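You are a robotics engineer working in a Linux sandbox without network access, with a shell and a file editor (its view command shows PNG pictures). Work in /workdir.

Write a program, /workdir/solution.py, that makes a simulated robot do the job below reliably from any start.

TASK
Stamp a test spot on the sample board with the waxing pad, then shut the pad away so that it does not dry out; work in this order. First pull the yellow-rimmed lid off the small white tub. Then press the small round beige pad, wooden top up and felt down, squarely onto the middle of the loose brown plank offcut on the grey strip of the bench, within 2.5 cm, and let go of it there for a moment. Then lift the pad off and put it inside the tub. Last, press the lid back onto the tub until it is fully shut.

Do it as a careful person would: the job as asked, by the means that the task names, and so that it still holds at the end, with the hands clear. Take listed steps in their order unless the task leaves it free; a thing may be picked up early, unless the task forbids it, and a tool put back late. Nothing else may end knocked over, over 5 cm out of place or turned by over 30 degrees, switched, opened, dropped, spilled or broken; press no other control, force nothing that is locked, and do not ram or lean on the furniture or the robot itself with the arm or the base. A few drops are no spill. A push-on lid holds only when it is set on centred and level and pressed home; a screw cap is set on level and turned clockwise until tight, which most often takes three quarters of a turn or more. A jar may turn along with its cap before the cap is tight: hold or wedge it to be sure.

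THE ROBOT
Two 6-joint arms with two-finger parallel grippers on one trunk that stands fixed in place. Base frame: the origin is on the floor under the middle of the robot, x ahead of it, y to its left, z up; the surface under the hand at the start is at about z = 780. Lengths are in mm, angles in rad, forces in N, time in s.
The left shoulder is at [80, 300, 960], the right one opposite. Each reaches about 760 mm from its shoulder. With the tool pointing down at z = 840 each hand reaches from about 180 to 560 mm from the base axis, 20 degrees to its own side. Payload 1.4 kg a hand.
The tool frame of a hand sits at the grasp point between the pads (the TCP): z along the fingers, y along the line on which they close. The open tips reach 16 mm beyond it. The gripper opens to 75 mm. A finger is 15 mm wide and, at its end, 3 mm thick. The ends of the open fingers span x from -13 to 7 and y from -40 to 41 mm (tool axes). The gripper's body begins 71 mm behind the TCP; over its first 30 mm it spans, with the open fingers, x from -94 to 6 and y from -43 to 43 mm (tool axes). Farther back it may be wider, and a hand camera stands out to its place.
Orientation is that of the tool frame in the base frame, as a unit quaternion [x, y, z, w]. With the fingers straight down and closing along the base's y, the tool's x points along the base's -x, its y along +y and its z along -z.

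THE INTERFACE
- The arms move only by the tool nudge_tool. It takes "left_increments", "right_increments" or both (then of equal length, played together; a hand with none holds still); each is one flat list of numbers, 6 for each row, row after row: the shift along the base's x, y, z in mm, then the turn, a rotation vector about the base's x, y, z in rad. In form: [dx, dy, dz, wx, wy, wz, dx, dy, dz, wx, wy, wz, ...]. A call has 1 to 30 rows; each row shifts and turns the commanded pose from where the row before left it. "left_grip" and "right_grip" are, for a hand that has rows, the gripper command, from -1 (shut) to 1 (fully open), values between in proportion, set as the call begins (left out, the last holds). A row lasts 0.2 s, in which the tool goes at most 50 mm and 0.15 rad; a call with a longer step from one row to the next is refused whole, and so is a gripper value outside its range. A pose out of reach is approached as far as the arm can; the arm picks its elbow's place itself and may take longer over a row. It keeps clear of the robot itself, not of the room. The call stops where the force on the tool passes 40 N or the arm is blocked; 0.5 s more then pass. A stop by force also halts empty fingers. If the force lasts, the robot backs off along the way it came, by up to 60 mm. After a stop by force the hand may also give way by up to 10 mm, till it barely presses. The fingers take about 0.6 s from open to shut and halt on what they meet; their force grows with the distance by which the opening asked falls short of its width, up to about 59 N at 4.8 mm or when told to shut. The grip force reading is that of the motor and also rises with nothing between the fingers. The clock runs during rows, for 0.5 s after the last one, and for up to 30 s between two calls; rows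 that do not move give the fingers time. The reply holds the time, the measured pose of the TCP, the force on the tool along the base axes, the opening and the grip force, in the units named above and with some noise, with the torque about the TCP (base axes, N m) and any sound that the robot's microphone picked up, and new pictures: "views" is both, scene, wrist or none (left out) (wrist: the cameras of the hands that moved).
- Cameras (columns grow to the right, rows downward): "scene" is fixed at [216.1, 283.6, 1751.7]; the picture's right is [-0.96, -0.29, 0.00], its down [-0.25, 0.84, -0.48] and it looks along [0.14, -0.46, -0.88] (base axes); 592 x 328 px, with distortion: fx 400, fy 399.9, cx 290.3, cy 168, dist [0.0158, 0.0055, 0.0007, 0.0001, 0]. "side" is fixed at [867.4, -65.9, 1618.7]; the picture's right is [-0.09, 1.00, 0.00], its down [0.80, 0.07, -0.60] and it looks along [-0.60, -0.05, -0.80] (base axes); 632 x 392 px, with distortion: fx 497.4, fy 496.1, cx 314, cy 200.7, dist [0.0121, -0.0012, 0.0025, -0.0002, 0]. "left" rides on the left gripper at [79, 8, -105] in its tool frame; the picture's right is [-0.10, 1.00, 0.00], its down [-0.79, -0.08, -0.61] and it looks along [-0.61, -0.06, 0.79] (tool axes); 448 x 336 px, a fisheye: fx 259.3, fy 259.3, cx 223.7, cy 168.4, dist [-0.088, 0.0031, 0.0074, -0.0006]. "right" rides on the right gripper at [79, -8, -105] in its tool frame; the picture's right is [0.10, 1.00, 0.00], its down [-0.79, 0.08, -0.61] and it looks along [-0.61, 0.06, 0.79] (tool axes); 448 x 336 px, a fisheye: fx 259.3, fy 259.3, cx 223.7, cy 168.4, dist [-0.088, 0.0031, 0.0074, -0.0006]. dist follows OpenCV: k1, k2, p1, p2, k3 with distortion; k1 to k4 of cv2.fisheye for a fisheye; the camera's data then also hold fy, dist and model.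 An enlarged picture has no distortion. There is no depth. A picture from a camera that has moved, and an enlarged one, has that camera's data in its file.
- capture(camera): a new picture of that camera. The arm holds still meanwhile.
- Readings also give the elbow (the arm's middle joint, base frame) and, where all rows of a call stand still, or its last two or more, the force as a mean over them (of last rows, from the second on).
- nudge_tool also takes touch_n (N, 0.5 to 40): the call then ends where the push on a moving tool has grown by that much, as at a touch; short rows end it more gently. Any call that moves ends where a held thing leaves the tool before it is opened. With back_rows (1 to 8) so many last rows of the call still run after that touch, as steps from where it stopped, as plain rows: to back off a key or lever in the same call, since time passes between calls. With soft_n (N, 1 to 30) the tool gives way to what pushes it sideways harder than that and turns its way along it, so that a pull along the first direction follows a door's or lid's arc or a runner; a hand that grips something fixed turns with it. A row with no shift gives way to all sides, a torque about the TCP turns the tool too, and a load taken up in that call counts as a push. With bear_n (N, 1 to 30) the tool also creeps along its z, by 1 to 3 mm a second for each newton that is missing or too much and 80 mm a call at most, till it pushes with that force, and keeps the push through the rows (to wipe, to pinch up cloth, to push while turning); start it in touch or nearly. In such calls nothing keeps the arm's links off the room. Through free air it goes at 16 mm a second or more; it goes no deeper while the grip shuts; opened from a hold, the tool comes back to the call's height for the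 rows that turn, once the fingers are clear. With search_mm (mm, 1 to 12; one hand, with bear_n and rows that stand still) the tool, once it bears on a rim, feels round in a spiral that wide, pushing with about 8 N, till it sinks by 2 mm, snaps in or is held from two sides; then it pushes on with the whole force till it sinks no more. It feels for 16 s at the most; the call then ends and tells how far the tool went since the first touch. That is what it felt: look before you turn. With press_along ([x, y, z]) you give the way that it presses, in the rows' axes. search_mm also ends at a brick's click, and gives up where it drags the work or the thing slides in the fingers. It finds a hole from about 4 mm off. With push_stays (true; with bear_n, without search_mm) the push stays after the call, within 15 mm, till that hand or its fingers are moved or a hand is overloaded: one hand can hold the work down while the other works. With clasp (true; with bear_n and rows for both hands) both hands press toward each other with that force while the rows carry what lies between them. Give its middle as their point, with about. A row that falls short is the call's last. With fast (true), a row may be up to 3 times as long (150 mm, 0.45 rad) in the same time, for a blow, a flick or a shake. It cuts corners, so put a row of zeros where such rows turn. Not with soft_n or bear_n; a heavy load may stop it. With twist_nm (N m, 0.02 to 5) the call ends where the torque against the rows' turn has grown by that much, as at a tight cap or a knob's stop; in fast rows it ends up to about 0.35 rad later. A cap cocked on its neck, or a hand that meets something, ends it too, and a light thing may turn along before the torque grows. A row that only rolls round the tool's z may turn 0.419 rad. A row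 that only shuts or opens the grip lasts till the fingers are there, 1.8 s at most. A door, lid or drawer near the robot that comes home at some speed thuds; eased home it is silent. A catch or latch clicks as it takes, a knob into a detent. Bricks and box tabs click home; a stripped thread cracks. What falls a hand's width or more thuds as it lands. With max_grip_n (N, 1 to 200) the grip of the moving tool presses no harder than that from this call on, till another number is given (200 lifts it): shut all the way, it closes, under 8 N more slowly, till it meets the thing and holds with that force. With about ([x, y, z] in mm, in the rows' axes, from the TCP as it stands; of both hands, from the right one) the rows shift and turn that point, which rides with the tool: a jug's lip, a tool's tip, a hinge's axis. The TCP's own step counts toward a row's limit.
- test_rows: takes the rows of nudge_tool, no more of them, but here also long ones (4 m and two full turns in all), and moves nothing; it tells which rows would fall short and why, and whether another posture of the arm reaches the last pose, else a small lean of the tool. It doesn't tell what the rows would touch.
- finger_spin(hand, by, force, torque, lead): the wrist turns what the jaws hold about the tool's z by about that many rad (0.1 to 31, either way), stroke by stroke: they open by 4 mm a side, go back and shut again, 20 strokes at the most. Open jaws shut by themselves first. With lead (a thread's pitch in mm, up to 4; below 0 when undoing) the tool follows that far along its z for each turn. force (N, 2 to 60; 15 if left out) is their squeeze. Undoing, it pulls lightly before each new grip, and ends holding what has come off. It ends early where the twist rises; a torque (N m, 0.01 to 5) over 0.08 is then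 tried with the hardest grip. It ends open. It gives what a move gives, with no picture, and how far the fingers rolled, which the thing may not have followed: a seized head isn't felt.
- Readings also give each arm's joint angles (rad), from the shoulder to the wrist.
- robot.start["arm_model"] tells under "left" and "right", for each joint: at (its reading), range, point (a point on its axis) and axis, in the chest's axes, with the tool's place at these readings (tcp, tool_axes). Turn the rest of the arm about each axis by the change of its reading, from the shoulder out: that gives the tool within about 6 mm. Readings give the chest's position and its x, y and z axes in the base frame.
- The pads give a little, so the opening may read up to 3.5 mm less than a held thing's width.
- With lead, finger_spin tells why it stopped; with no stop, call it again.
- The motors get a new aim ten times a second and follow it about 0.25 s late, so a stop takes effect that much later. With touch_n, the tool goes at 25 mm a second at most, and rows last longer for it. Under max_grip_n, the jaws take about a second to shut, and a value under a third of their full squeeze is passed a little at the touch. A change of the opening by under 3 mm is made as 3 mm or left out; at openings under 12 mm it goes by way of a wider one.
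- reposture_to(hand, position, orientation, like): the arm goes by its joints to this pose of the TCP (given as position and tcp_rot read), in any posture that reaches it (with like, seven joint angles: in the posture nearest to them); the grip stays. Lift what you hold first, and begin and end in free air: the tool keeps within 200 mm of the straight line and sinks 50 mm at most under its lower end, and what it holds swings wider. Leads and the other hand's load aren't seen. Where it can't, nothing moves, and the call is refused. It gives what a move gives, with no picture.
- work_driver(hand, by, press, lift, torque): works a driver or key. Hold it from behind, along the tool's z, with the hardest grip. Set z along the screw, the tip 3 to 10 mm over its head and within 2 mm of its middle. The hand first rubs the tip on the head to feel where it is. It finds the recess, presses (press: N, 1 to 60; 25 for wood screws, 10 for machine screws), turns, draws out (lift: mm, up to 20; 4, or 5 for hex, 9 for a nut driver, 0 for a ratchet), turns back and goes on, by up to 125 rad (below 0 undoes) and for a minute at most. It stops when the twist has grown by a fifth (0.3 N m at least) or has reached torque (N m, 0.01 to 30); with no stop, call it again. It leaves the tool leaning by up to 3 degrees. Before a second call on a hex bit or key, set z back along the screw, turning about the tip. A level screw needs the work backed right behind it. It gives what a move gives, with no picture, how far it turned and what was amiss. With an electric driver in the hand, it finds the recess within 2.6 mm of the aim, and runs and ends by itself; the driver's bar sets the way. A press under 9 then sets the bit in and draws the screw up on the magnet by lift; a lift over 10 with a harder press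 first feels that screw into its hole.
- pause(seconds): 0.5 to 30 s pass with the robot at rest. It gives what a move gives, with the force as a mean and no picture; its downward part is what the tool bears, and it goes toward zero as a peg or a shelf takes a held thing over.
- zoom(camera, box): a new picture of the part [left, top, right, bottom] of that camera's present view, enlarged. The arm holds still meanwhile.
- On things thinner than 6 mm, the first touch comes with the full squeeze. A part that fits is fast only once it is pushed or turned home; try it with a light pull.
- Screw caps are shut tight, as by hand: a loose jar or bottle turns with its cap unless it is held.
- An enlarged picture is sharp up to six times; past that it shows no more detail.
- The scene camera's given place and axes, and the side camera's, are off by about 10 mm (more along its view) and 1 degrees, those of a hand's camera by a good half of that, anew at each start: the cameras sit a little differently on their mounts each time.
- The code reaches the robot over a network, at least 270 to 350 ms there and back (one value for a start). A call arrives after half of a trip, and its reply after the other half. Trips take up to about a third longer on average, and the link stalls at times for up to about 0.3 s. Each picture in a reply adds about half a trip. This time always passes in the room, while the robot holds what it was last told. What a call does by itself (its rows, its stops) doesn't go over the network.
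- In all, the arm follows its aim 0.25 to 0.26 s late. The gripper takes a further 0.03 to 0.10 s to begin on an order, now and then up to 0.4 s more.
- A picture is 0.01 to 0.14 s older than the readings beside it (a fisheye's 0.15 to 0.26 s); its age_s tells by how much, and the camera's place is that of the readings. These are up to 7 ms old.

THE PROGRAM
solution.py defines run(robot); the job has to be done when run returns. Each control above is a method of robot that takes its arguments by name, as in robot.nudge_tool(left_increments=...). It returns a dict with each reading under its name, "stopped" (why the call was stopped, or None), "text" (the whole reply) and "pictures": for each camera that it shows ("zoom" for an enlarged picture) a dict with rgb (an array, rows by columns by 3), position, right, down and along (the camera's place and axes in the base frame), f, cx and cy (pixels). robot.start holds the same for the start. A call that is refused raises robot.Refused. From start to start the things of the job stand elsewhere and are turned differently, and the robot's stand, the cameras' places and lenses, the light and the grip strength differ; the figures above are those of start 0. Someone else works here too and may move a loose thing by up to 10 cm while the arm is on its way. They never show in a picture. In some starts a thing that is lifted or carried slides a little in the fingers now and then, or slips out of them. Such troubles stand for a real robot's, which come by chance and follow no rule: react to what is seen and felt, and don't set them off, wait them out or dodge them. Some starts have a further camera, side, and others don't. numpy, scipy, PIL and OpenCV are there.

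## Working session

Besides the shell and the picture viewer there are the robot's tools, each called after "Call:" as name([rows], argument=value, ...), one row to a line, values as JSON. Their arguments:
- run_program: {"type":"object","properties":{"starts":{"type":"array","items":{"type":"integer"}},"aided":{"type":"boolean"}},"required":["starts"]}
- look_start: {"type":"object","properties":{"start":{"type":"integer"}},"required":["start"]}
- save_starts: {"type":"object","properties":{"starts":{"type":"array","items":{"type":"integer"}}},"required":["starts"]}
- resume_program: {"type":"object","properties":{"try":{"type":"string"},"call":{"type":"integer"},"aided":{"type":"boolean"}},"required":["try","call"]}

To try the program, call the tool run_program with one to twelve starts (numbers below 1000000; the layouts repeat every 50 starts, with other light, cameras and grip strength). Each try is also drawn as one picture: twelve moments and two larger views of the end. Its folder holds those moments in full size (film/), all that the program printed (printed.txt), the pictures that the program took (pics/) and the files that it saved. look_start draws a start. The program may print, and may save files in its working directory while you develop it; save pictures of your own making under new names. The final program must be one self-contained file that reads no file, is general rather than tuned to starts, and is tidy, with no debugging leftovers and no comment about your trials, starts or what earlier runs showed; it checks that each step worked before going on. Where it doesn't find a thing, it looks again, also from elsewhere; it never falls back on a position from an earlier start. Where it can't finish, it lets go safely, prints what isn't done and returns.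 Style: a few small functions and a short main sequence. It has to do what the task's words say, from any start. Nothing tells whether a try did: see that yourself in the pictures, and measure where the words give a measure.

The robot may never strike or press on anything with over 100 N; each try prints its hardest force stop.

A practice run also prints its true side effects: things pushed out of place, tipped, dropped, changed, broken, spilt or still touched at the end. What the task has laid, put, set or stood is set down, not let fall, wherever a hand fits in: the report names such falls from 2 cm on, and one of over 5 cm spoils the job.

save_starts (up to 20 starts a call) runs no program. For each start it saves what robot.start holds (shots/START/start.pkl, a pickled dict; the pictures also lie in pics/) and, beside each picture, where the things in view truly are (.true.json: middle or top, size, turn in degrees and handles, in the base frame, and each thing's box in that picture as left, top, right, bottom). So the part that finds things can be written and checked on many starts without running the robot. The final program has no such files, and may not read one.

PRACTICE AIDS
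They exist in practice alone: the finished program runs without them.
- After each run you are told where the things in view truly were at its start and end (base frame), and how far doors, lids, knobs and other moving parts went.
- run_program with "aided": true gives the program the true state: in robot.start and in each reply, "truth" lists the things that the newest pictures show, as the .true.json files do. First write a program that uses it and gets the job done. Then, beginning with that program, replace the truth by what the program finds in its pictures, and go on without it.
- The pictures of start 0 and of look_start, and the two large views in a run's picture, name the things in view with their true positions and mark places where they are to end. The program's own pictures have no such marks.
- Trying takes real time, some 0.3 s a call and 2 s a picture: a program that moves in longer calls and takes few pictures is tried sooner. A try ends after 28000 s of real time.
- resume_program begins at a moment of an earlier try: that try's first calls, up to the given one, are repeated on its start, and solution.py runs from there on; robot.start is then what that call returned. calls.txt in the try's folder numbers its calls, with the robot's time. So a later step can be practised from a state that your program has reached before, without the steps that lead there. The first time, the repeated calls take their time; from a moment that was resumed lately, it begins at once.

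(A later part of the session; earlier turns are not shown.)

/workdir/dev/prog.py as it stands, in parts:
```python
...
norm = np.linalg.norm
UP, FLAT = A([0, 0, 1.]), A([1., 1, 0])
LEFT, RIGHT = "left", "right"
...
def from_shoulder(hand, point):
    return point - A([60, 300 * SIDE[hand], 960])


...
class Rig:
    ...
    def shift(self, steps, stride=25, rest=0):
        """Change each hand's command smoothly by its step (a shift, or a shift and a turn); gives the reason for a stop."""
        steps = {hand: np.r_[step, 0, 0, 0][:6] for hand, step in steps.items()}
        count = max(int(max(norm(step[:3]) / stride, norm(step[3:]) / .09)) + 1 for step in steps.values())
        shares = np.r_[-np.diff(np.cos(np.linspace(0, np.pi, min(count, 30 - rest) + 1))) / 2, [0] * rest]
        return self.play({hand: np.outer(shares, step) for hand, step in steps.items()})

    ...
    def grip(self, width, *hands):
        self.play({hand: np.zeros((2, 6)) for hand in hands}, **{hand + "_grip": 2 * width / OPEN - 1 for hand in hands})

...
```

Call:
resume_program(try="058_start80", call=72, aided=true)

```text
start 80: the program ran to its end; ended at 116 s after 8 calls; force stops 0; side effects: none; picture: runs/061_start80/film.png
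truly, at the start (base frame, mm): wood filler tub middle [640.0, 39.0, 825.0], turned 178.0 degrees; felt wax pad middle [521.0, 63.0, 796.0], turned 63.0 degrees; plank offcut middle [522.0, 285.0, 787.0], turned -70.0 degrees; moisture meter middle [545.0, -500.0, 791.0], turned 180.0 degrees; floor wax tin middle [520.0, 580.0, 794.0], turned 90.0 degrees; lid middle [640.0, 39.0, 868.0], turned 178.0 degrees; rubber mallet middle [790.0, 270.0, 827.0], turned 98.0 degrees; tape measure middle [765.0, 50.0, 831.0], turned 120.0 degrees
truly, at the end (base frame, mm): wood filler tub middle [631.0, 30.0, 825.0], turned 179.0 degrees; felt wax pad middle [521.0, 63.0, 796.0], turned 63.0 degrees; plank offcut middle [522.0, 285.0, 787.0], turned -70.0 degrees; lid middle [631.0, 30.0, 869.0], turned 179.0 degrees; tape measure middle [765.0, 50.0, 831.0], turned 120.0 degrees; tapping block middle [870.0, -88.0, 813.0], turned 38.0 degrees; floor wax tin middle [520.0, 580.0, 794.0], turned 90.0 degrees; sponge middle [925.0, 150.0, 814.0]; pull bar middle [990.0, -65.0, 810.0], turned 67.0 degrees
(612 -12 881) (0 0 5) | (605 -22 882) (0 -1 5) | (585 -51 880) (0 0 1) |
```

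Call:
resume_program(try="058_start128", call=71, aided=true)

```text
start 128: the program ran to its end; ended at 117 s after 8 calls; force stops 0; side effects: none; picture: runs/062_start128/film.png
truly, at the start (base frame, mm): wood filler tub middle [654.0, -159.0, 825.0], turned -134.0 degrees; felt wax pad middle [514.0, -30.0, 796.0], turned 67.0 degrees; plank offcut middle [587.0, 199.0, 787.0], turned 89.0 degrees; floor wax tin middle [520.0, 530.0, 794.0], turned 90.0 degrees; lid middle [654.0, -159.0, 868.0], turned -134.0 degrees; moisture meter middle [545.0, -550.0, 791.0], turned 180.0 degrees; rubber mallet middle [790.0, 220.0, 827.0], turned 98.0 degrees
truly, at the end (base frame, mm): wood filler tub middle [650.0, -161.0, 825.0], turned -140.0 degrees; felt wax pad middle [514.0, -30.0, 796.0], turned 67.0 degrees; plank offcut middle [587.0, 199.0, 787.0], turned 89.0 degrees; lid middle [650.0, -161.0, 869.0], turned -139.0 degrees; tape measure middle [765.0, 0.0, 831.0], turned 120.0 degrees; tapping block middle [870.0, -138.0, 813.0], turned 38.0 degrees; floor wax tin middle [520.0, 530.0, 794.0], turned 90.0 degrees; moisture meter middle [545.0, -550.0, 791.0], turned 180.0 degrees; underlay scrap middle [984.0, -334.0, 799.0], turned 90.0 degrees; pull bar middle [990.0, -115.0, 810.0], turned 67.0 degrees
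truly, parts that move: spray bottle trigger turns from 0 (shut) to 20 (open) degrees: -0 at the start, -0 to -0 on the way, -0 at the end
(610 -208 900) (1 1 8) | (602 -219 897) (0 0 5) | (583 -248 896) (0 0 1) |
```

Call:
resume_program(try="058_start36", call=140, aided=true)

```text
start 36: the program ran to its end; ended at 233 s after 8 calls; force stops 0; side effects: none; picture: runs/063_start36/film.png
truly, at the start (base frame, mm): wood filler tub middle [584.0, -65.0, 825.0], turned -162.0 degrees; felt wax pad middle [451.0, -85.0, 796.0], turned 62.0 degrees; plank offcut middle [475.0, 196.0, 787.0], turned -83.0 degrees; floor wax tin middle [470.0, 480.0, 794.0], turned 90.0 degrees; lid middle [584.0, -65.0, 868.0], turned -162.0 degrees; moisture meter middle [495.0, -600.0, 791.0], turned 180.0 degrees; rubber mallet middle [740.0, 170.0, 827.0], turned 98.0 degrees; spray bottle middle [750.0, 470.0, 933.0], turned -100.0 degrees; tape measure middle [715.0, -50.0, 831.0], turned 120.0 degrees; spray bottle trigger middle [756.0, 506.0, 1023.0], turned to -0.0 degrees (shut 0.0, open 20.0); tapping block middle [820.0, -188.0, 813.0], turned 38.0 degrees
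truly, at the end (base frame, mm): wood filler tub middle [573.0, -78.0, 825.0], turned -164.0 degrees; felt wax pad middle [451.0, -85.0, 796.0], turned 62.0 degrees; plank offcut middle [475.0, 196.0, 787.0], turned -83.0 degrees; lid middle [573.0, -78.0, 869.0], turned -164.0 degrees; tape measure middle [715.0, -50.0, 831.0], turned 120.0 degrees; floor wax tin middle [470.0, 480.0, 794.0], turned 90.0 degrees; tapping block middle [820.0, -188.0, 813.0], turned 38.0 degrees; pull bar middle [940.0, -165.0, 810.0], turned 67.0 degrees; sponge middle [875.0, 50.0, 814.0]
truly, parts that move: spray bottle trigger turns from 0 (shut) to 20 (open) degrees: -0 at the start, -0 to -0 on the way, -0 at the end
(567 -122 875) (-1 -1 5) | (562 -129 882) (-1 0 8) | (547 -160 882) (0 0 1) |
```

```bash
cd /workdir && cat dev/build.sh && wc -l dev/prog.py && sed -n 1,330p dev/prog.py
```

```text
#!/bin/bash
cd /workdir; cat dev/prog.py dev/trace.py > solution.py
702 dev/prog.py
"""Open the tub, stamp the plank with the waxing pad, put the pad in the tub and shut it.

Both hands pinch the lid's rim to pull it off. The right hand then keeps the lid while the left one
handles the pad. The scene camera finds things; a hand's own camera guides each grip.
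Lengths are in mm and angles in degrees.
"""
from functools import reduce

import cv2
import numpy as np
from scipy.spatial.transform import Rotation as Rot

A = np.array
norm = np.linalg.norm
UP, FLAT = A([0, 0, 1.]), A([1., 1, 0])
LEFT, RIGHT = "left", "right"
SIDE = {LEFT: 1, RIGHT: -1}
OPEN = 75
STIFFNESS = A([80, 80, 80, 10, 10, 10])  # N m per rad, from the shoulder out
BENCH = 780
CLEAR, HIGH = BENCH + 175, BENCH + 230
LID, TUB, PAD, UPTURNED, PLANK = "lid", "open tub", "pad", "upturned pad", "plank"
SIZE = {LID: (59, 10), TUB: (54.5, 11), PAD: (27.5, 29), UPTURNED: (27.5, 31)}  # radius and height (tub: of its collar)
PLANK_SIZE = (155, 215, 15)
LEVEL = {LID: BENCH + 88, TUB: BENCH + 89, PAD: BENCH + 16, PLANK: BENCH + 15}
TINTS = {  # log R/G and log G/B against grey, then their spreads; further tints are for glare and wood grain
    LID: [(.19, 1.25, .17, .65), (.11, .68, .1, .23), (-.01, .45, .08, .25)],
    TUB: [(.15, .27, .08, .14)],
    PAD: [(.16, .31, .08, .13), (.25, .43, .06, .1)],
    PLANK: [(.38, .37, .12, .16), (.27, .19, .07, .08)],
}
SURE = {LID: .18, TUB: .45, PAD: .53, UPTURNED: .52, PLANK: .48}
CELL = 2.5
XS, YS = np.arange(200, 850, CELL), np.arange(-500, 600, CELL)


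class Trouble(Exception):
    """A step did not go as it should."""


def check(fine, complaint):
    if not fine:
        raise Trouble(complaint)


# ---------------------------------------------------------------- arm geometry

def heading(azimuth):
    return A([np.cos(np.radians(azimuth)), np.sin(np.radians(azimuth)), 0])


def tool(azimuth, pitch, roll=0):
    """Orientation of a hand whose fingers point down at pitch 0 and level, along the azimuth, at pitch 90."""
    return Rot.from_euler("ZYZ", [azimuth, 180 - pitch, roll], degrees=True)


def from_shoulder(hand, point):
    return point - A([60, 300 * SIDE[hand], 960])


def bearing(hand, point):
    x, y, _ = from_shoulder(hand, point)
    return np.degrees(np.arctan2(y, x))


def sag(hand, point):
    """By how much a hand's readings lie beyond its true place."""
    return 8 * heading(bearing(hand, point))


def joints(hand, point, turn):
    """The six joint angles (rad) for a pose, elbow up; a pose out of reach gives an overstretched elbow."""
    x, y, z = turn.as_matrix().T
    wrist = from_shoulder(hand, point - 166.5 * z - 43.9 * x)
    swing = np.arctan2(wrist[1], wrist[0])
    ahead = heading(np.degrees(swing))
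    dip = (np.arctan2(z @ ahead, z[2]) + np.pi / 4) % (2 * np.pi) - np.pi / 4
    out, up = wrist @ ahead - 20 - 73.9 * np.sin(dip), wrist[2] - 73.9 * np.cos(dip)
    upper, lower = 264, 252.2
    stretch = (out ** 2 + up ** 2 - upper ** 2 - lower ** 2) / (2 * upper * lower)
    bend = np.arccos(np.clip(stretch, -1, 1)) - max(0, stretch - 1)
    lift = np.arctan2(out, up) - np.arctan2(lower * np.sin(bend), upper + lower * np.cos(bend))
    across = ahead * np.cos(dip) - UP * np.sin(dip)
    yaw, roll = np.arcsin(z @ np.cross(UP, ahead)), np.arctan2(across @ y, across @ x)
    side = SIDE[hand]
    return A([-side * swing, lift, bend + .24, dip - lift - bend - .24, np.pi / 2 + side * yaw, side * roll])


def slack(hand, point, turn, elbow=.64):
    """How far (rad) the tightest joint is from the end of its comfortable range."""
    q = joints(hand, point, turn)
    return min((q - [-2.48, -1.44, elbow, -1.33, .38, -1.96]).min(), ([2.92, 1.96, 2.85, 1.33, 2.76, 1.96] - q).min())


def jacobian(hand, point, turn):
    """The tool's shift (m) and turn (rad) for each rad of each joint."""
    steps = [joints(hand, point + 1000 * d[:3], Rot.from_rotvec(d[3:]) * turn) for d in np.eye(6) * 1e-4]
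    return np.linalg.inv((A(steps) - joints(hand, point, turn)).T / 1e-4)


def facing(hand, point, pitch):
    """The pose at a point with the fingers pointing away from the shoulder."""
    return point, tool(bearing(hand, point), pitch)


def steepest(hand, points, least=0, most=50, elbow=1.):
    """The smallest pitch at which a hand reaches all the points with a bent elbow, or else the best one."""
    pitches = range(least, most + 1, 2)
    return max(pitches, key=lambda pitch: (min(0, *(slack(hand, *facing(hand, p, pitch), elbow) for p in points)), -pitch))


def rim_turn(hand, lid, room, wish, most=90):
    """Heading and nearly level orientation for pinching the lid's rim: well within reach, close to the wished
    heading, and with the gripper no farther out along x than room beyond the lid's middle."""
    side, options = SIDE[hand], []
    for pitch in range(most, 70, -2):
        for azimuth in bearing(hand, lid) - side * np.arange(0, 90, 2):
            turn, way = tool(azimuth, pitch, -90 * side), heading(azimuth)
            ease = min(slack(hand, lid - way * back + UP * rise, turn) for back, rise in ((68, 0), (100, 0), (45, 30)))
            crowded = max(0, 94 * abs(way[1]) - 139 * way[0] - room)
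            options.append(((crowded, max(0, -ease), -pitch, abs(azimuth - wish)), azimuth, turn))
    return min(options, key=lambda option: option[0])[1:]


def between(start, end):
    """The shift and rotation vector that lead from one pose to another."""
    return np.r_[end[0] - start[0], (end[1] * start[1].inv()).as_rotvec()]


def moved(pose, step):
    return pose[0] + step[:3], Rot.from_rotvec(step[3:]) * pose[1]


def swung(hand, pose, angle):
    """A pose turned about the upright through the shoulder."""
    turn, arm = Rot.from_euler("z", angle, degrees=True), from_shoulder(hand, pose[0])
    return pose[0] - arm + turn.apply(arm), turn * pose[1]


# ---------------------------------------------------------------- seeing

def project(pic, points):
    """Pixels at which base-frame points appear in a picture."""
    ray = (points - pic["position"]) @ A([pic["right"], pic["down"], pic["along"]]).T
    aside, k = np.hypot(ray[..., 0], ray[..., 1]) + 1e-9, pic["dist"]
    angle = np.arctan2(aside, ray[..., 2])
    if pic["model"] == "fisheye":
        radius = np.minimum(angle, 1.5)
        radius = radius * np.polyval([*k[::-1], 1], radius ** 2)
    else:
        radius = np.tan(np.minimum(angle, 1.2))
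        radius = radius * np.polyval([k[1], k[0], 1], radius ** 2)
    return ray[..., :2] * (radius / aside)[..., None] * [pic["f"], pic["fy"]] + [pic["cx"], pic["cy"]]


def sample(image, pixels):
    pixels = pixels.astype("f4")
    return cv2.remap(image, pixels[..., 0], pixels[..., 1], cv2.INTER_LINEAR, borderMode=cv2.BORDER_REPLICATE)


def plane(xs, ys, z):
    return np.stack(np.meshgrid(xs, ys, z, indexing="ij"), -1)[:, :, 0]


def likeness(pic, thing):
    """How well each pixel's tint matches a thing's, from 0 to 1, with the bench taken as grey."""
    light = np.log(cv2.GaussianBlur(pic["rgb"].astype("f4"), (0, 0), .6) + 4)
    tint = light[..., :2] - light[..., 1:]
    bench = sample(np.dstack([tint, light[..., 1]]), project(pic, plane(np.arange(380, 600, 5), np.arange(-400, 500, 5), BENCH)))
    grey = bench[(np.abs(bench[..., :2] - [.06, .08]) < .16).all(-1) & (bench[..., 2] > 4.2), :2]
    grey = np.median(grey, 0) if len(grey) > 50 else A([.06, .08])
    miss = np.min([(((tint - grey - one[:2]) / one[2:]) ** 2).sum(-1) for one in TINTS[thing]], 0)
    return (1 / (1 + miss ** 2) * (light[..., 0] > 3.6)).astype("f4")


def top_view(pic, thing, z):
    return sample(np.pad(likeness(pic, thing), 1), project(pic, plane(XS, YS, z)) + 1)


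def stencils(thing):
    """Filters that answer 1 where a thing's outline is lined with its tint inside and not outside."""
    x, y = np.mgrid[-64:65, -64:65] * CELL
    if thing == PLANK:
        ways = [heading(azimuth) for azimuth in range(0, 180, 4)]
        depths = [np.minimum(PLANK_SIZE[0] / 2 - abs(x * c + y * s), PLANK_SIZE[1] / 2 - abs(y * c - x * s)) for c, s, _ in ways]
    else:
        depths = [(46 if thing == TUB else SIZE[thing][0]) + .5 - np.hypot(x, y)]
    for depth in depths:
        inside, outside = (depth > 0) & (depth < (8 if thing == LID else 20)), (depth < 0) & (depth > -14)
        yield (inside / inside.sum() - outside / outside.sum()).astype("f4")


def locate(pic, thing, z, allowed=True):
    """A thing's middle at height z and how well it fits there, among the allowed cells of the top view."""
    view = top_view(pic, thing, z)
    fit = np.max([cv2.filter2D(view, -1, stencil) for stencil in stencils(thing)], 0) * allowed
    i, j = np.unravel_index(fit.argmax(), fit.shape)
    weight = np.maximum(fit - .85 * fit[i, j], 0) * (np.hypot(XS[:, None] - XS[i], YS - YS[j]) < 12) + 1e-12
    return A([weight.sum(1) @ XS, weight.sum(0) @ YS, z * weight.sum()]) / weight.sum(), fit[i, j]


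def strip_edge(pic):
    """The x at which the brown floorboards begin beyond the grey strip."""
    brown = (top_view(pic, PLANK, LEVEL[PLANK]) > .3).mean(1)
    return XS[np.convolve(brown, np.repeat([1, -1], 16), "same").argmax()] - 8


def on_plank(pic, point):
    around = point + A([[42 * heading(azimuth) for azimuth in range(0, 360, 6)]]) - SIZE[PAD][1] / 2 * UP
    return (sample(likeness(pic, PLANK), project(pic, around)) > .3).mean() > .45


def outline(thing, eye):
    """Lines, anticlockwise as seen from the eye, along those edges of a round thing that show clearly."""
    radius, height = SIZE[thing]
    toward, half = np.degrees([np.arctan2(eye[1], eye[0]), np.arccos(min(.9, radius / norm(eye[:2])))])
    near, far = (radius * A([heading(toward + a) for a in np.linspace(start, half, 20)]) for start in (-half, 360 - half))
    if thing == TUB:
        wall = np.outer(np.linspace(14, 45, 11), UP)
        return [near, far, near[::2] - height * UP, .955 * near[0] - wall, .955 * near[-1] - wall]
    top = UP * height / 2
    side = np.outer(np.linspace(-.7, .7, 11), top)
    rims = {LID: [(far if eye[2] > norm(eye) / 2 else near) + top, near[::-1] - top], PAD: [far + top, near[::-1] - .7 * top],
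            UPTURNED: [far + top, near + top, near[::-1] - .8 * top]}[thing]
    return [near[-1] - side, near[0] + side, *rims]


def tint_gauge(pic, thing):
    """A measure of how well outlines, given as pixels and outward normals, part a thing's tint from the rest."""
    like = np.clip(2 * likeness(pic, thing), 0, 1)
    return lambda pixels, out: np.mean([sample(like, pixels - k * out) - sample(like, pixels + k * out) for k in (1.5, 4)], (0, 2))


def edge_gauge(pic):
    """A measure of how well outlines run along edges of any colour."""
    light = np.log(cv2.GaussianBlur(pic["rgb"].astype("f4"), (0, 0), .6) + 8) / 8
    square = ((cv2.Sobel(light, -1, 1, 0) + 1j * cv2.Sobel(light, -1, 0, 1)) ** 2).mean(-1)
    edges = cv2.GaussianBlur(np.dstack([square.real, square.imag]), (0, 0), .8)
    slope = norm(edges, axis=2, keepdims=True) ** .5
    edges /= slope * (slope + .04) + 1e-9
    return lambda pixels, out: (sample(edges, pixels) @ [1, 1j] / (out @ [1, 1j]) ** 2).real.mean(1)


def fit_disc(pic, thing, guess, upright=False):
    """The place near a guess where a round thing's outline fits best, and how well; upright fixes height and tilt."""
    gauge = edge_gauge(pic) if thing in (TUB, UPTURNED) else tint_gauge(pic, thing)
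    scatter = [20, 20, 0, 0, 0, 0] if upright else [20, 20, 12, .04, .04, 0]
    fits, chance = np.zeros((1, 6)), np.random.default_rng(0)
    for spread in .8 ** np.arange(18):
        middle = guess + fits[-1, :3]
        lines = outline(thing, pic["position"] - middle)
        points = np.vstack([(line[1:] + line[:-1]) / 2 for line in lines])
        out = np.vstack([np.diff(project(pic, middle + line), axis=0) for line in lines]) @ [[0, -1], [1, 0]]
        fits = np.repeat(fits, 3000 // len(fits), 0) + spread * chance.normal(size=(3000, 6)) * scatter
        pixels = project(pic, guess + fits[:, None, :3] + points + np.cross(fits[:, None, 3:], points))
        scores = gauge(pixels, out / norm(out, axis=1, keepdims=True))
        fits = fits[(scores - norm(fits / [200, 200, 120, .55, .55, 1], axis=1) ** 2).argsort()[-30:]]
    return guess + fits[:, :3].mean(0), scores.max()


def locate_felt(pic, allowed):
    """The middle of a pad that lies felt up, on the strip or the plank, and how well a round edge fits its top."""
    ring = SIZE[UPTURNED][0] * A([heading(azimuth) for azimuth in range(0, 360, 10)])
    middles = np.vstack([plane(XS, YS, LEVEL[PAD] + rise)[allowed][::3] for rise in (0, PLANK_SIZE[2])])
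    inner, outer = (project(pic, middles[:, None] + 16 * UP + ring * scale) for scale in (1, 1.1))
    fits = edge_gauge(pic)(inner, (outer - inner) / norm(outer - inner, axis=2, keepdims=True))
    return middles[fits.argmax()], fits.max()


def mount_error(pic, point, turn):
    """How far a hand camera sits from its given place, in tool axes, judged by the open fingertips."""
    along = np.linspace(.1, 1, 6)[:, None]
    edges = np.vstack([[5, 37.5, 16] + along * [-13, 0, -6], [7, 40, 16] + along * [0, 3.8, -26], [[7, 38.7, 16]] * 6])
    out = np.repeat([[0, -1.2, 0], [0, 1.2, 0], [0, 0, 2.5]], 6, 0)
    edges, out = (np.vstack([one, one * [1, -1, 1]]) for one in (edges, out))
    light = np.log(cv2.GaussianBlur(pic["rgb"].astype("f4").mean(2), (0, 0), .8) + 4)
    best = np.zeros(3)
    for step in (1.5, .4):
        shifts = best + step * np.mgrid[-9:10, -9:10, -9:10].reshape(3, -1).T
        bright, dark = (sample(light, project(pic, point + (edges + k * out - shifts[:, None]) @ turn.as_matrix().T)) for k in (1, -1))
        best = shifts[np.clip(bright - dark, -.5, .5).mean(1).argmax()]
    return best


# ---------------------------------------------------------------- the robot

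class Rig:
    """The robot, its newest readings and commands, and what is known of the bench."""

    def __init__(self, robot):
        self.robot, self.now = robot, dict(robot.start)
        self.told = {hand: self.pose(hand) for hand in SIDE}
        self.mount = {hand: mount_error(self.now["pictures"][hand], *self.pose(hand)) for hand in SIDE}
        self.edge = strip_edge(self.now["pictures"]["scene"])
        self.cameras = [camera for camera in ("scene", "side", LEFT) if camera in self.now["pictures"]]
        self.blind = 0  # how often the present step has missed a thing
        self.bias = np.zeros(3)  # from a place in the overview to the same place in a hand's camera
        self.taken = {}  # the pose at which each hand took its load
        self.sealed, self.tub, self.aside = True, None, None

    def pose(self, hand):
        return A(self.now[hand + "_position"], float), Rot.from_quat(self.now[hand + "_tcp_rot"])

    def opening(self, hand):
        return self.now[hand + "_opening"]

    def call(self, name, **args):
        reply = getattr(self.robot, name)(**args)
        self.now.update(reply)
        heard = " ".join(line for line in reply["text"].splitlines() if line.startswith("heard"))
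        self.sealed = "snap" in heard or self.sealed and "pop" not in heard
        return reply

    def play(self, rows, **options):
        """Play each hand's rows and keep track of its command; gives the reason for a stop."""
        reply = self.call("nudge_tool", **{hand + "_increments": np.ravel(rows[hand]).tolist() for hand in rows}, **options)
        cut = reply["stopped"] or "out of reach" in reply["text"]
        self.told.update({hand: self.pose(hand) if cut else reduce(moved, rows[hand], self.told[hand]) for hand in rows})
        return reply["stopped"]

    def shift(self, steps, stride=25, rest=0):
        """Change each hand's command smoothly by its step (a shift, or a shift and a turn); gives the reason for a stop."""
        steps = {hand: np.r_[step, 0, 0, 0][:6] for hand, step in steps.items()}
        count = max(int(max(norm(step[:3]) / stride, norm(step[3:]) / .09)) + 1 for step in steps.values())
        shares = np.r_[-np.diff(np.cos(np.linspace(0, np.pi, min(count, 30 - rest) + 1))) / 2, [0] * rest]
        return self.play({hand: np.outer(shares, step) for hand, step in steps.items()})

    def go(self, goals, stride=25, tries=1):
        """Move hands to poses; the commands keep a limited lead to make up for sag and friction."""
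        for _ in range(tries):
```

```bash
cd /workdir && sed -n 330,760p dev/prog.py
```

```text
        for _ in range(tries):
            leads = {hand: between(self.pose(hand), self.told[hand]) for hand in goals}
            aims = {hand: moved(goals[hand], lead * min(1, 22 / (norm(lead[:3]) + 1e-9))) for hand, lead in leads.items()}
            check(not self.shift({hand: between(self.told[hand], aims[hand]) for hand in goals}, stride, rest=2), "a move was stopped")
            if all(norm(self.pose(hand)[0] - goals[hand][0]) < 2.5 for hand in goals):
                break

    def travel(self, hand, point, turn):
        """Swing a hand through free air, round its shoulder."""
        start = self.told[hand]
        swing = bearing(hand, point) - bearing(hand, start[0])
        step = between(start, swung(hand, (point, turn), -swing))
        for share in np.linspace(0, 1, int(abs(swing) / 30) + 2)[1:]:
            goal = swung(hand, moved(start, share * step), share * swing)
            check(not self.shift({hand: between(self.told[hand], goal)}, stride=30), "a move was stopped")

    def bear(self, hand, force, count=6):
        """Make the soft joints press down harder by this force (N) over so many rows; gives the reason for a stop."""
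        give = jacobian(hand, *self.pose(hand))[2] * -force / count / STIFFNESS
        rows, told = np.zeros((count + 1, 6)), self.told[hand]
        for row in rows[:count]:
            row += jacobian(hand, *told) @ give * [1000, 1000, 1000, 1, 1, 1]
            told = moved(told, row)
        return self.play({hand: rows}, fast=count < 6)

    def grip(self, width, *hands):
        self.play({hand: np.zeros((2, 6)) for hand in hands}, **{hand + "_grip": 2 * width / OPEN - 1 for hand in hands})

    def rise(self, hand):
        """Lift a hand clear of the tub, drawing it in as far as keeps the elbow bent."""
        point, turn = self.pose(hand)
        if point[2] < CLEAR - 10:
            steps = [UP * (CLEAR - point[2]) - heading(bearing(hand, point)) * back for back in (0, 20, 40)]
            self.shift({hand: max(steps, key=lambda step: min(0, slack(hand, point + step, turn, .9)))})

    def hover(self, hand, point):
        """Go high over a point, well clear of everything on the strip."""
        point = A([*point[:2], HIGH], float)
        self.rise(hand)
        self.travel(hand, *facing(hand, point, steepest(hand, [point], 20, 80)))

    def park(self, hand):
        self.hover(hand, (300, 500 * SIDE[hand]))

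    def picture(self, camera):
        pic = self.call("capture", camera=camera)["pictures"][camera]
        if camera in SIDE:
            pic["position"] = pic["position"] + self.pose(camera)[1].apply(self.mount[camera])
        return pic

    def sight(self, hand, thing, guess, within):
        """Where a hand's own camera sees a thing, in terms of that hand's readings."""
        middle, fit = fit_disc(self.picture(hand), thing, guess)
        check(fit > {TUB: .4, UPTURNED: .35}.get(thing, .25) and norm(middle - guess) < within, f"the {thing} is no longer where it was")
        return middle

    def overview(self, thing):
        """A picture of the strip: from the scene camera, or from elsewhere when that has missed a thing twice."""
        camera = self.cameras[max(0, self.blind - 1) % len(self.cameras)]
        if camera != LEFT:
            return self.picture(camera)
        lookout = A([self.edge - 170, -130 if thing in (LID, TUB) else 130, BENCH + 300])
        lookout -= 210 * heading(bearing(LEFT, lookout))
        self.travel(LEFT, *facing(LEFT, lookout, steepest(LEFT, [lookout], 30, 60, .8)))
        pic = self.picture(LEFT)
        self.park(LEFT)
        return pic

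    def area(self, thing, eye):
        """The cells of the top view where a thing can be: near the tub, or else not behind the tub's mouth."""
        strip = abs(XS[:, None] - self.edge + 160) < 148
        if self.tub is None:
            return strip & (YS > -400)
        if thing in (LID, TUB):
            return strip & (np.hypot(XS[:, None] - self.tub[0], YS - self.tub[1]) < {LID: 220, TUB: 140}[thing])
        behind = eye + (self.tub - eye) * (eye[2] - LEVEL[PAD]) / (eye[2] - LEVEL[TUB])
        return strip & (YS > -400) & (np.hypot(XS[:, None] - behind[0], YS - behind[1]) > 70)

    def spot(self, thing, z=None):
        """Where a thing is seen on the strip, or None."""
        pic = self.overview(thing)
        area = self.area(thing, pic["position"])
        if thing == UPTURNED:
            middle, fit = locate_felt(pic, area)
        else:
            middle, fit = locate(pic, thing, z or LEVEL[thing] - 20 * (thing == TUB), area)
        if thing == TUB:
            middle, fit = fit_disc(pic, TUB, middle + 20 * UP, upright=True)
        if thing == PAD and on_plank(pic, middle):
            middle, fit = locate(pic, PAD, LEVEL[PAD] + PLANK_SIZE[2], area)
        return middle if fit > SURE[thing] else None

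    def find(self, thing, z=None):
        middle = self.spot(thing, z)
        self.blind += middle is None
        check(middle is not None, f"the {thing} is not to be seen")
        return middle


# ---------------------------------------------------------------- the lid

def holds(rig, hand, thing):
    return abs(rig.opening(hand) - {LID: 8.5, PAD: 54}[thing]) < 6


def pinch_rim(rig):
    """Pinch the lid's rim from both sides with level fingers; gives each hand's heading."""
    rig.grip(45, LEFT, RIGHT)
    lid = rig.tub = rig.find(LID)
    seen, ways, room = {LEFT: lid, RIGHT: lid}, {}, rig.edge - lid[0]

    def poses(back, rise):
        right, right_turn = rim_turn(RIGHT, seen[RIGHT], room - 50, 90)
        left, left_turn = rim_turn(LEFT, seen[LEFT], room, right - 140)
        ways.update({LEFT: heading(left), RIGHT: heading(right)})
        turns = {LEFT: left_turn, RIGHT: right_turn}
        return {hand: (seen[hand] - ways[hand] * back + UP * rise, turns[hand]) for hand in SIDE}

    for hand, pose in poses(115, 85).items():
        rig.travel(hand, *pose)
    for back, rise, within, stride in ((105, 14, 70, 25), (88, 6, 40, 6), (77, 2, 30, 6)):
        seen = {hand: rig.sight(hand, LID, seen[hand], within) for hand in SIDE}
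        rig.go(poses(back, rise), stride, tries=2)
    rig.bias = np.mean([seen[hand] - lid - sag(hand, lid) for hand in SIDE], 0) * FLAT
    rig.shift({hand: ways[hand] * 6 for hand in SIDE}, stride=3)
    rig.grip(18, LEFT, RIGHT)
    rig.shift({hand: ways[hand] * -3 for hand in SIDE})
    rig.grip(0, LEFT, RIGHT)
    check(all(holds(rig, hand, LID) for hand in SIDE), "the fingers missed the lid's rim")
    rig.shift({hand: ways[hand] * -3 for hand in SIDE})
    return ways


def lift_lid(rig, way):
    """Pull the pinched lid up with both hands, then take a deeper grip on it with the right one."""
    start = rig.pose(RIGHT)
    for _ in range(25):
        if rig.pose(RIGHT)[0][2] > start[0][2] + 32:
            break
        check(not rig.shift({hand: UP * (4 if rig.sealed else 10) for hand in SIDE}, stride=4), "the lid left the fingers")
    check(not rig.sealed, "the lid did not come off")
    apart = rig.pose(RIGHT)[0] - rig.pose(LEFT)[0] + 16 * way
    rig.grip(24, RIGHT)
    rig.go({RIGHT: (rig.pose(LEFT)[0] + apart, start[1])}, stride=6, tries=3)
    rig.grip(0, RIGHT)
    check(holds(rig, RIGHT, LID), "the right hand did not get the lid")
    rig.taken[RIGHT] = start[0] + 16 * way + 10 * UP, start[1]


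def pull_lid(rig):
    """Take the lid off and hold it beside the tub in the right hand."""
    ways = pinch_rim(rig)
    seats = {hand: rig.pose(hand) for hand in SIDE}
    try:
        lift_lid(rig, ways[RIGHT])
    except Trouble:
        rig.go(seats, stride=4)
        rig.grip(30, LEFT, RIGHT)
        raise
    rig.grip(OPEN, LEFT)
    rig.shift({LEFT: ways[LEFT] * -35})
    rig.park(LEFT)
    middle = seats[RIGHT][0] + 62 * ways[RIGHT]
    aside = middle + 160 * heading(bearing(RIGHT, middle) - 102)
    aside[0] = min(aside[0], rig.edge - 115)
    aside[1] = middle[1] - np.sqrt(160 ** 2 - (aside[0] - middle[0]) ** 2)
    azimuth, turn = rim_turn(RIGHT, aside, rig.edge - 50 - aside[0], 90)
    rig.aside = aside - 45 * heading(azimuth) + 42 * UP, turn
    rig.go({RIGHT: rig.aside}, stride=15, tries=2)
    check(holds(rig, RIGHT, LID), "the lid left the fingers")


def lay_lid(rig):
    """Lower the lid a little beyond the tub's middle, draw it back till its skirt hooks on the rim, and let go."""
    rig.go({RIGHT: rig.aside}, stride=15)
    rig.tub = rig.find(TUB)
    azimuth, turn = rim_turn(RIGHT, rig.tub, rig.edge - 50 - rig.tub[0], 90, 80)
    way, level = heading(azimuth), rig.taken[RIGHT][0][2] - 10 + 40 * (.07 - turn.apply(UP)[2])
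    aim = rig.tub + 6 * way + 2 * heading(bearing(RIGHT, rig.tub) + 90)

    def miss():
        return (aim - rig.find(LID, LEVEL[LID] + rig.pose(RIGHT)[0][2] - level)) * FLAT

    off = miss() + 45 * (rig.pose(RIGHT)[1].apply(UP) - turn.apply(UP))
    for rise in (42, 22, 13, 13):
        rig.go({RIGHT: (np.r_[(rig.pose(RIGHT)[0] + off)[:2], level + rise], turn)}, stride=12, tries=2)
        off = miss()
        if rise == 13 and norm(off) < 3:
            break
    check(norm(off) < 8 and holds(rig, RIGHT, LID), "the lid is not over the tub")
    rig.shift({RIGHT: -5 * UP}, stride=4)
    rig.shift({RIGHT: -way * np.interp(norm(from_shoulder(RIGHT, aim)), [400, 600], [22, 31])}, stride=3, rest=1)
    rig.grip(24, RIGHT)
    rig.shift({RIGHT: -40 * way + 4 * UP}, stride=4)
    rig.shift({RIGHT: -10 * way + 30 * UP})


def find_lid(rig):
    """Where the overview shows the loose lid, and the hand that is nearer to it."""
    rig.park(RIGHT)
    lid = rig.find(LID)
    return lid, LEFT if lid[1] > 0 else RIGHT


def sight_lid(rig, hand, lid, turn):
    """Shut a hand, bring it over the loose lid and look at the lid from there."""
    view = lid + 35 * UP - 60 * turn.apply(UP)
    rig.grip(0, hand)
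    rig.hover(hand, view)
    rig.go({hand: (view, turn)})
    return rig.sight(hand, LID, lid, 70)


def centre_lid(rig):
    """Stroke the lid's overhanging side inward with the flat of a finger, so that it drops into its seat."""
    lid, hand = find_lid(rig)
    ahead = bearing(hand, lid)
    out, across = A([heading(ahead), heading(ahead + 90)]) @ (lid - rig.tub) + 1e-9
    roll = np.clip(np.degrees(np.arctan(out / across)), -35, 35)
    side = np.sign(across) * heading(ahead + 90 - roll)
    pitch = steepest(hand, [lid + 90 * side, lid + 90 * side + 60 * UP], most=70)
    turn = tool(ahead, pitch, roll * (pitch < 45))
    rim = sight_lid(rig, hand, lid, turn) + turn.apply([3, 0, 0]) + 63 * side
    for gap, rise, stride in ((35, 50, 15), (35, 10, 10), (22, 5, 5), (10, 0, 5)):
        rig.go({hand: (rim + gap * side + rise * UP, turn)}, stride)
    rig.shift({hand: -32 * side + 4 * UP}, stride=4, rest=1)
    rig.go({hand: (rim + 35 * side, turn)}, stride=10, tries=3)
    rig.shift({hand: 60 * UP}, stride=15)
    rig.park(hand)


def press_lid(rig):
    """Set the fingertips on the middle of the lid and press it home with a short, firm push."""
    lid, hand = find_lid(rig)
    turn = facing(hand, lid, steepest(hand, [lid, lid + 90 * UP], 6, 76))[1]
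    point = sight_lid(rig, hand, lid, turn) + 5 * UP - turn.apply([7, 0, 16])
    rig.go({hand: (point + 30 * UP, turn)}, stride=12)
    rig.go({hand: (point + 15 * UP, turn)}, stride=12, tries=2)
    above = moved(rig.told[hand], np.r_[35 * UP, 0, 0, 0])
    rig.go({hand: (point, turn)}, stride=3)
    for force, count in ((5, 8), (17, 3), (8, 2)):
        if rig.bear(hand, force, count) or rig.sealed:
            break
    rig.shift({hand: between(rig.told[hand], above)}, stride=15)
    check(rig.sealed, "the lid did not snap home")


def shut_tub(rig):
    if holds(rig, RIGHT, LID):
        lay_lid(rig)
    else:
        centre_lid(rig)
    press_lid(rig)


# ---------------------------------------------------------------- the pad

def pick_pad(rig, thing, least, rise):
    """Grip the pad across its side; gives the pitch and the offset from the overview's places to the hand's."""
    pad = rig.find(thing)
    pad += sag(LEFT, pad)
    pitch = steepest(LEFT, [pad, pad + 60 * UP], least)
    seen, turn = facing(LEFT, pad + rig.bias, pitch)
    axis = turn.apply(UP)
    rig.grip(OPEN, LEFT)
    rig.hover(LEFT, seen - 90 * axis)
    for back, within in ((90, 60), (55, 20), (22, 20)):
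        rig.go({LEFT: (seen + rise * UP - back * axis, turn)})
        seen = rig.sight(LEFT, thing, seen, within)
    if norm((seen - pad - rig.bias) * FLAT) > 18:
        let_go(rig, LEFT)
        bias = (seen - sag(LEFT, seen) - rig.find(thing)) * FLAT
        rig.bias = bias if norm(bias - rig.bias) < 50 else rig.bias
        raise Trouble("the pad is not quite where the overview showed it")
    rig.go({LEFT: (seen + rise * UP, turn)}, stride=8, tries=3)
    rig.grip(0, LEFT)
    check(holds(rig, LEFT, PAD), "the fingers missed the pad")
    rig.taken[LEFT], rig.bias = rig.pose(LEFT), (seen - pad) * FLAT
    return pitch, rig.pose(LEFT)[0] - pad


def carry_pad(rig, point, turn, stride):
    rig.go({LEFT: (point, turn)}, stride, tries=1 if stride > 20 else 2)
    check(holds(rig, LEFT, PAD), "the pad left the fingers")


def stamp(rig):
    """Press the pad onto the middle of the plank and let go of it there."""
    plank = rig.find(PLANK)
    plank += sag(LEFT, plank) + 16 * UP
    pitch, offset = pick_pad(rig, PAD, steepest(LEFT, [plank, plank + 60 * UP], 14), 5)
    point, turn = facing(LEFT, plank + offset, pitch)
    carry_pad(rig, np.r_[rig.pose(LEFT)[0][:2], point[2] + 35], rig.taken[LEFT][1], 22)
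    carry_pad(rig, point + 30 * UP, turn, 22)
    carry_pad(rig, point + 10 * UP, turn, 10)
    carry_pad(rig, point - 5 * UP, turn, 5)
    for force in (3, 3, -5):
        rig.bear(LEFT, force)
    rig.grip(OPEN, LEFT)
    rig.shift({LEFT: -45 * turn.apply(UP) + 30 * UP}, stride=15)
    rig.park(LEFT)
    check(norm((rig.find(PAD) - rig.find(PLANK))[:2]) < 18, "the pad is off the plank's middle")


def stow_pad(rig):
    """Lower the pad into the tub as far as the fingers go, and let go."""
    rig.tub = rig.find(TUB)
    thing = UPTURNED if rig.spot(PAD) is None else PAD
    way = heading(bearing(LEFT, rig.tub))
    short = way * np.interp(from_shoulder(LEFT, rig.tub) @ way, [600, 750], [0, 18])
    point = rig.tub + sag(LEFT, rig.tub) - short - 8 * UP
    point += pick_pad(rig, thing, steepest(LEFT, [point, point + 50 * UP], 22, 50, .7), 7)[1]
    pitch = steepest(LEFT, [point, point + 50 * UP], 22, 80, .7)
    turn = facing(LEFT, point, pitch)[1]
    carry_pad(rig, np.r_[rig.pose(LEFT)[0][:2], point[2] + 60], rig.taken[LEFT][1], 22)
    carry_pad(rig, point + 60 * UP - 25 * way, turn, 22)
    point = rig.sight(LEFT, TUB, point + short, 50) - short
    carry_pad(rig, point + 38 * UP, turn, 8)
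    check(norm((rig.pose(LEFT)[0] - point) * FLAT) < 15, "the left hand cannot reach over the tub")
    rig.go({LEFT: (point + 8 * UP, turn)}, stride=6)
    rig.go({LEFT: (point + max(.55 * pitch - 55, -22) * UP, turn)}, stride=5)
    rig.grip(65, LEFT)
    rig.shift({LEFT: 80 * UP - 25 * way}, stride=12)
    rig.park(LEFT)
    rig.tub = rig.find(TUB)
    check(rig.spot(PAD) is None, "the pad is not in the tub")


# ---------------------------------------------------------------- the job

def let_go(rig, hand):
    """Put back what a hand holds, and take the hand out of the way."""
    if hand in rig.taken and holds(rig, hand, PAD if hand == LEFT else LID):
        point, turn = rig.taken.pop(hand)
        rig.rise(hand)
        rig.travel(hand, np.r_[point[:2], CLEAR - 20], turn)
        rig.go({hand: (point, turn)}, stride=8, tries=2)
    rig.grip(OPEN if rig.opening(hand) > 48 else 30, hand)
    if rig.pose(hand)[0][2] < CLEAR - 10:
        rig.shift({hand: 8 * UP - 45 * rig.pose(hand)[1].apply(UP)}, stride=10)
    rig.park(hand)


def attempt(rig, step, *hands):
    """Try a step a few times, each time with these hands freed first; tells whether it worked."""
    rig.blind = 0
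    for _ in range(8):
        try:
            for hand in hands:
                let_go(rig, hand)
            step(rig)
            return True
        except (Trouble, rig.robot.Refused) as trouble:
            print(f"{step.__name__}: {trouble}")
    return False


def stand_clear(rig):
    for hand in SIDE:
        let_go(rig, hand)


def run(robot):
    rig = Rig(robot)
    opened = attempt(rig, pull_lid, LEFT, RIGHT)
    stamped = opened and attempt(rig, stamp, LEFT)
    stowed = stamped and attempt(rig, stow_pad, LEFT)
    shut = rig.sealed or attempt(rig, shut_tub, LEFT)
    clear = attempt(rig, stand_clear)
    steps = {"opening the tub": opened, "stamping": stamped, "putting the pad away": stowed,
             "shutting the tub": shut, "standing clear": clear}
    missing = [name for name, done in steps.items() if not done]
    print("Not done: " + ", ".join(missing) if missing else "Done.")
```

```bash
cd /workdir && cp dev/prog.py dev/prog_v7.py && python3 - <<'E'
s=open('dev/prog.py').read()
old='''    rig.shift({RIGHT: -way * np.interp(norm(from_shoulder(RIGHT, aim)), [400, 600], [22, 31])}, stride=3, rest=1)
    rig.grip(24, RIGHT)
    rig.shift({RIGHT: -40 * way + 4 * UP}, stride=4)
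'''
new='''    stretch = np.interp(norm(from_shoulder(RIGHT, aim)), [400, 600], [0, 1])
    rig.shift({RIGHT: -way * (22 + 9 * stretch)}, stride=3, rest=1)
    rig.grip(24, RIGHT)
    rig.shift({RIGHT: UP * (8 + 6 * stretch) - 5 * way}, stride=4)
    rig.shift({RIGHT: -35 * way}, stride=4)
'''
assert old in s
open('dev/prog.py','w').write(s.replace(old,new))
E
bash dev/build.sh; cat dev/trace.py; cat dev/rep.py; ls runs 2>/dev/null | tail -5; ls
```

```text
# ======== dev tracer
import pickle, sys, traceback
np.set_printoptions(precision=1, suppress=True, linewidth=200)
_L = open('log.txt', 'w'); _T = {}; _S = []; _st = {'t': 0}
_N = {LID: 'lid', TUB: 'wood filler tub', PAD: 'felt wax pad', UPTURNED: 'felt wax pad', PLANK: 'plank offcut'}
def log(*a): print(f"{_st['t']:6.1f}", *a, file=_L, flush=True)
def _C(k): return A(_T[_N[k]]['centre']) if _N[k] in _T else A([0., 0, 0])
def _where():
    f = sys._getframe(2); o = []
    while f:
        if f.f_code.co_name in ('pinch_rim', 'pull_lid', 'lay_lid', 'press_lid', 'pick_pad', 'stamp', 'stow_pad', 'let_go', 'shut_tub', 'lift_lid', 'centre_lid'): o.append(f'{f.f_code.co_name}:{f.f_lineno}')
        f = f.f_back
    return o[0] if o else '-'
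def _v(x): return '(' + ' '.join(f'{a:.0f}' for a in x) + ')'
def _tl(k): return _T.get(_N[k], {}).get('tilt', 0)
_call = Rig.call
def call(s, name, **a):
    r = _call(s, name, **a); _st['t'] = s.now['time']; _st['n'] = _st.get('n', 0) + 1
    for t in r.get('truth') or []: _T[t['name']] = t
    x = [l[:130] for l in r['text'].split('\n') if l and not l.startswith(('left_', 'right_', 'chest', 'time', 'right joints', 'left joints', 'stops so far', 'taken'))]
    if name != 'capture':
        hs = [h for h in SIDE if h + '_increments' in a or a.get('hand') == h]
        log(_st['n'], _where(), name[:3], *[f"{h[0]}{_v(s.pose(h)[0])} F{_v(s.now[h + '_wrist_force'])} o{s.opening(h):.0f}" for h in hs],
            *([f"| tub{_v(_C(TUB))}{_tl(TUB)} lid{_v(_C(LID) - _C(TUB) - [0, 0, 43])}{_tl(LID)} pad{_v(_C(PAD))}{_tl(PAD)} pl{_v(_C(PLANK)[:2])}"] if _T else []), *(['!!', x] if x else []))
    return r
Rig.call = call
def _wrap(name):
    f = globals()[name]
    def g(pic, thing, *a, **k):
        r = f(pic, thing, *a, **k); m = r[0]
        _S.append(dict(f=name, pic=pic, thing=thing, args=a, res=r, T=dict(_T), at=_where(), n=_st.get('n')))
        log('   see', _where(), name, thing, None if m is None else _v(m), f'fit {r[1]:.2f}', '' if name == 'locate' else 'step ' + _v(m - a[0]), 'err ' + _v(m - _C(thing)) if _T and m is not None else '')
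        return r
    globals()[name] = g
_wrap('locate'); _wrap('fit_disc')
_check = check
def check(fine, why):
    if not fine: log('TROUBLE', _where(), why)
    _check(fine, why)
_run = run
def run(robot):
    for t in robot.start.get('truth') or []: _T[t['name']] = t
    try: _run(robot)
    finally: pickle.dump(_S, open('shots.pkl', 'wb'))
import sys,glob,re,numpy as np
# one line per run: troubles, slips, stamp miss, lid offsets, tub tilt
V=lambda s:np.array(s.split(),float)
for d in sorted(sum([glob.glob('runs/'+a) for a in sys.argv[1:]],[]),key=lambda d:(d.split('_')[0],int(d.split('start')[1]))):
    L=open(d+'/log.txt').read().split('\n'); o=[]; R=[]
    for l in L:
        if 'TROUBLE' in l: o.append(l.split('TROUBLE ')[1])
        m=re.search(r'(\d+) (\S+) .*!! (.*)',l)
        if m:
            t=m[3]
            if 'heard' in t and not re.search(r"heard: (pop|snap)'",t): o.append(f'#{m[1]} {m[2]} {t[:50]}')
            if 'stopped' in t: o.append(f'#{m[1]} {m[2]} '+re.sub(r'.*?\): ','',t)[:40])
        m=re.search(r'(\d+) (\w+):\d+ nud (.*) \| tub\((.*?)\)(\d*) lid\((.*?)\)(\d*) pad\((.*?)\)(\d*) pl\((.*?)\)',l)
        if m: R.append(dict(f=m[2],h=m[3],tub=V(m[4]),tt=int(m[5] or 0),lid=f'({m[6]}){m[7]}',pad=V(m[8]),pt=m[9],pl=V(m[10])))
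    if not R: print(d[5:],o); continue
    F=lambda f:[r for r in R if r['f']==f]
    st=F('stamp'); sw=[r for r in F('stow_pad') if re.search(r'o5\d',r['h'])]; ce=F('centre_lid'); pr=F('press_lid')
    print(d[5:],L[-2][:6],'stamp',(st[-1]['pad'][:2]-st[-1]['pl']).astype(int) if st else None,
      'stow',(*((sw[-1]['pad']-sw[-1]['tub'])[:2].astype(int).tolist()),int(sw[-1]['pad'][2]),sw[-1]['pt'],max(r['tt'] for r in F('stow_pad'))) if sw else None,
      'lid',ce[0]['lid'] if ce else None,pr[0]['lid'] if pr else None,'tub',int(np.linalg.norm((R[-1]['tub']-R[0]['tub'])[:2])),'pl',int(np.linalg.norm(R[-1]['pl']-R[0]['pl'])),o or '')
059_start80
060_start80
061_start80
062_start128
063_start36
dev
pics
runs
shots
solution.py
start0
viz
```

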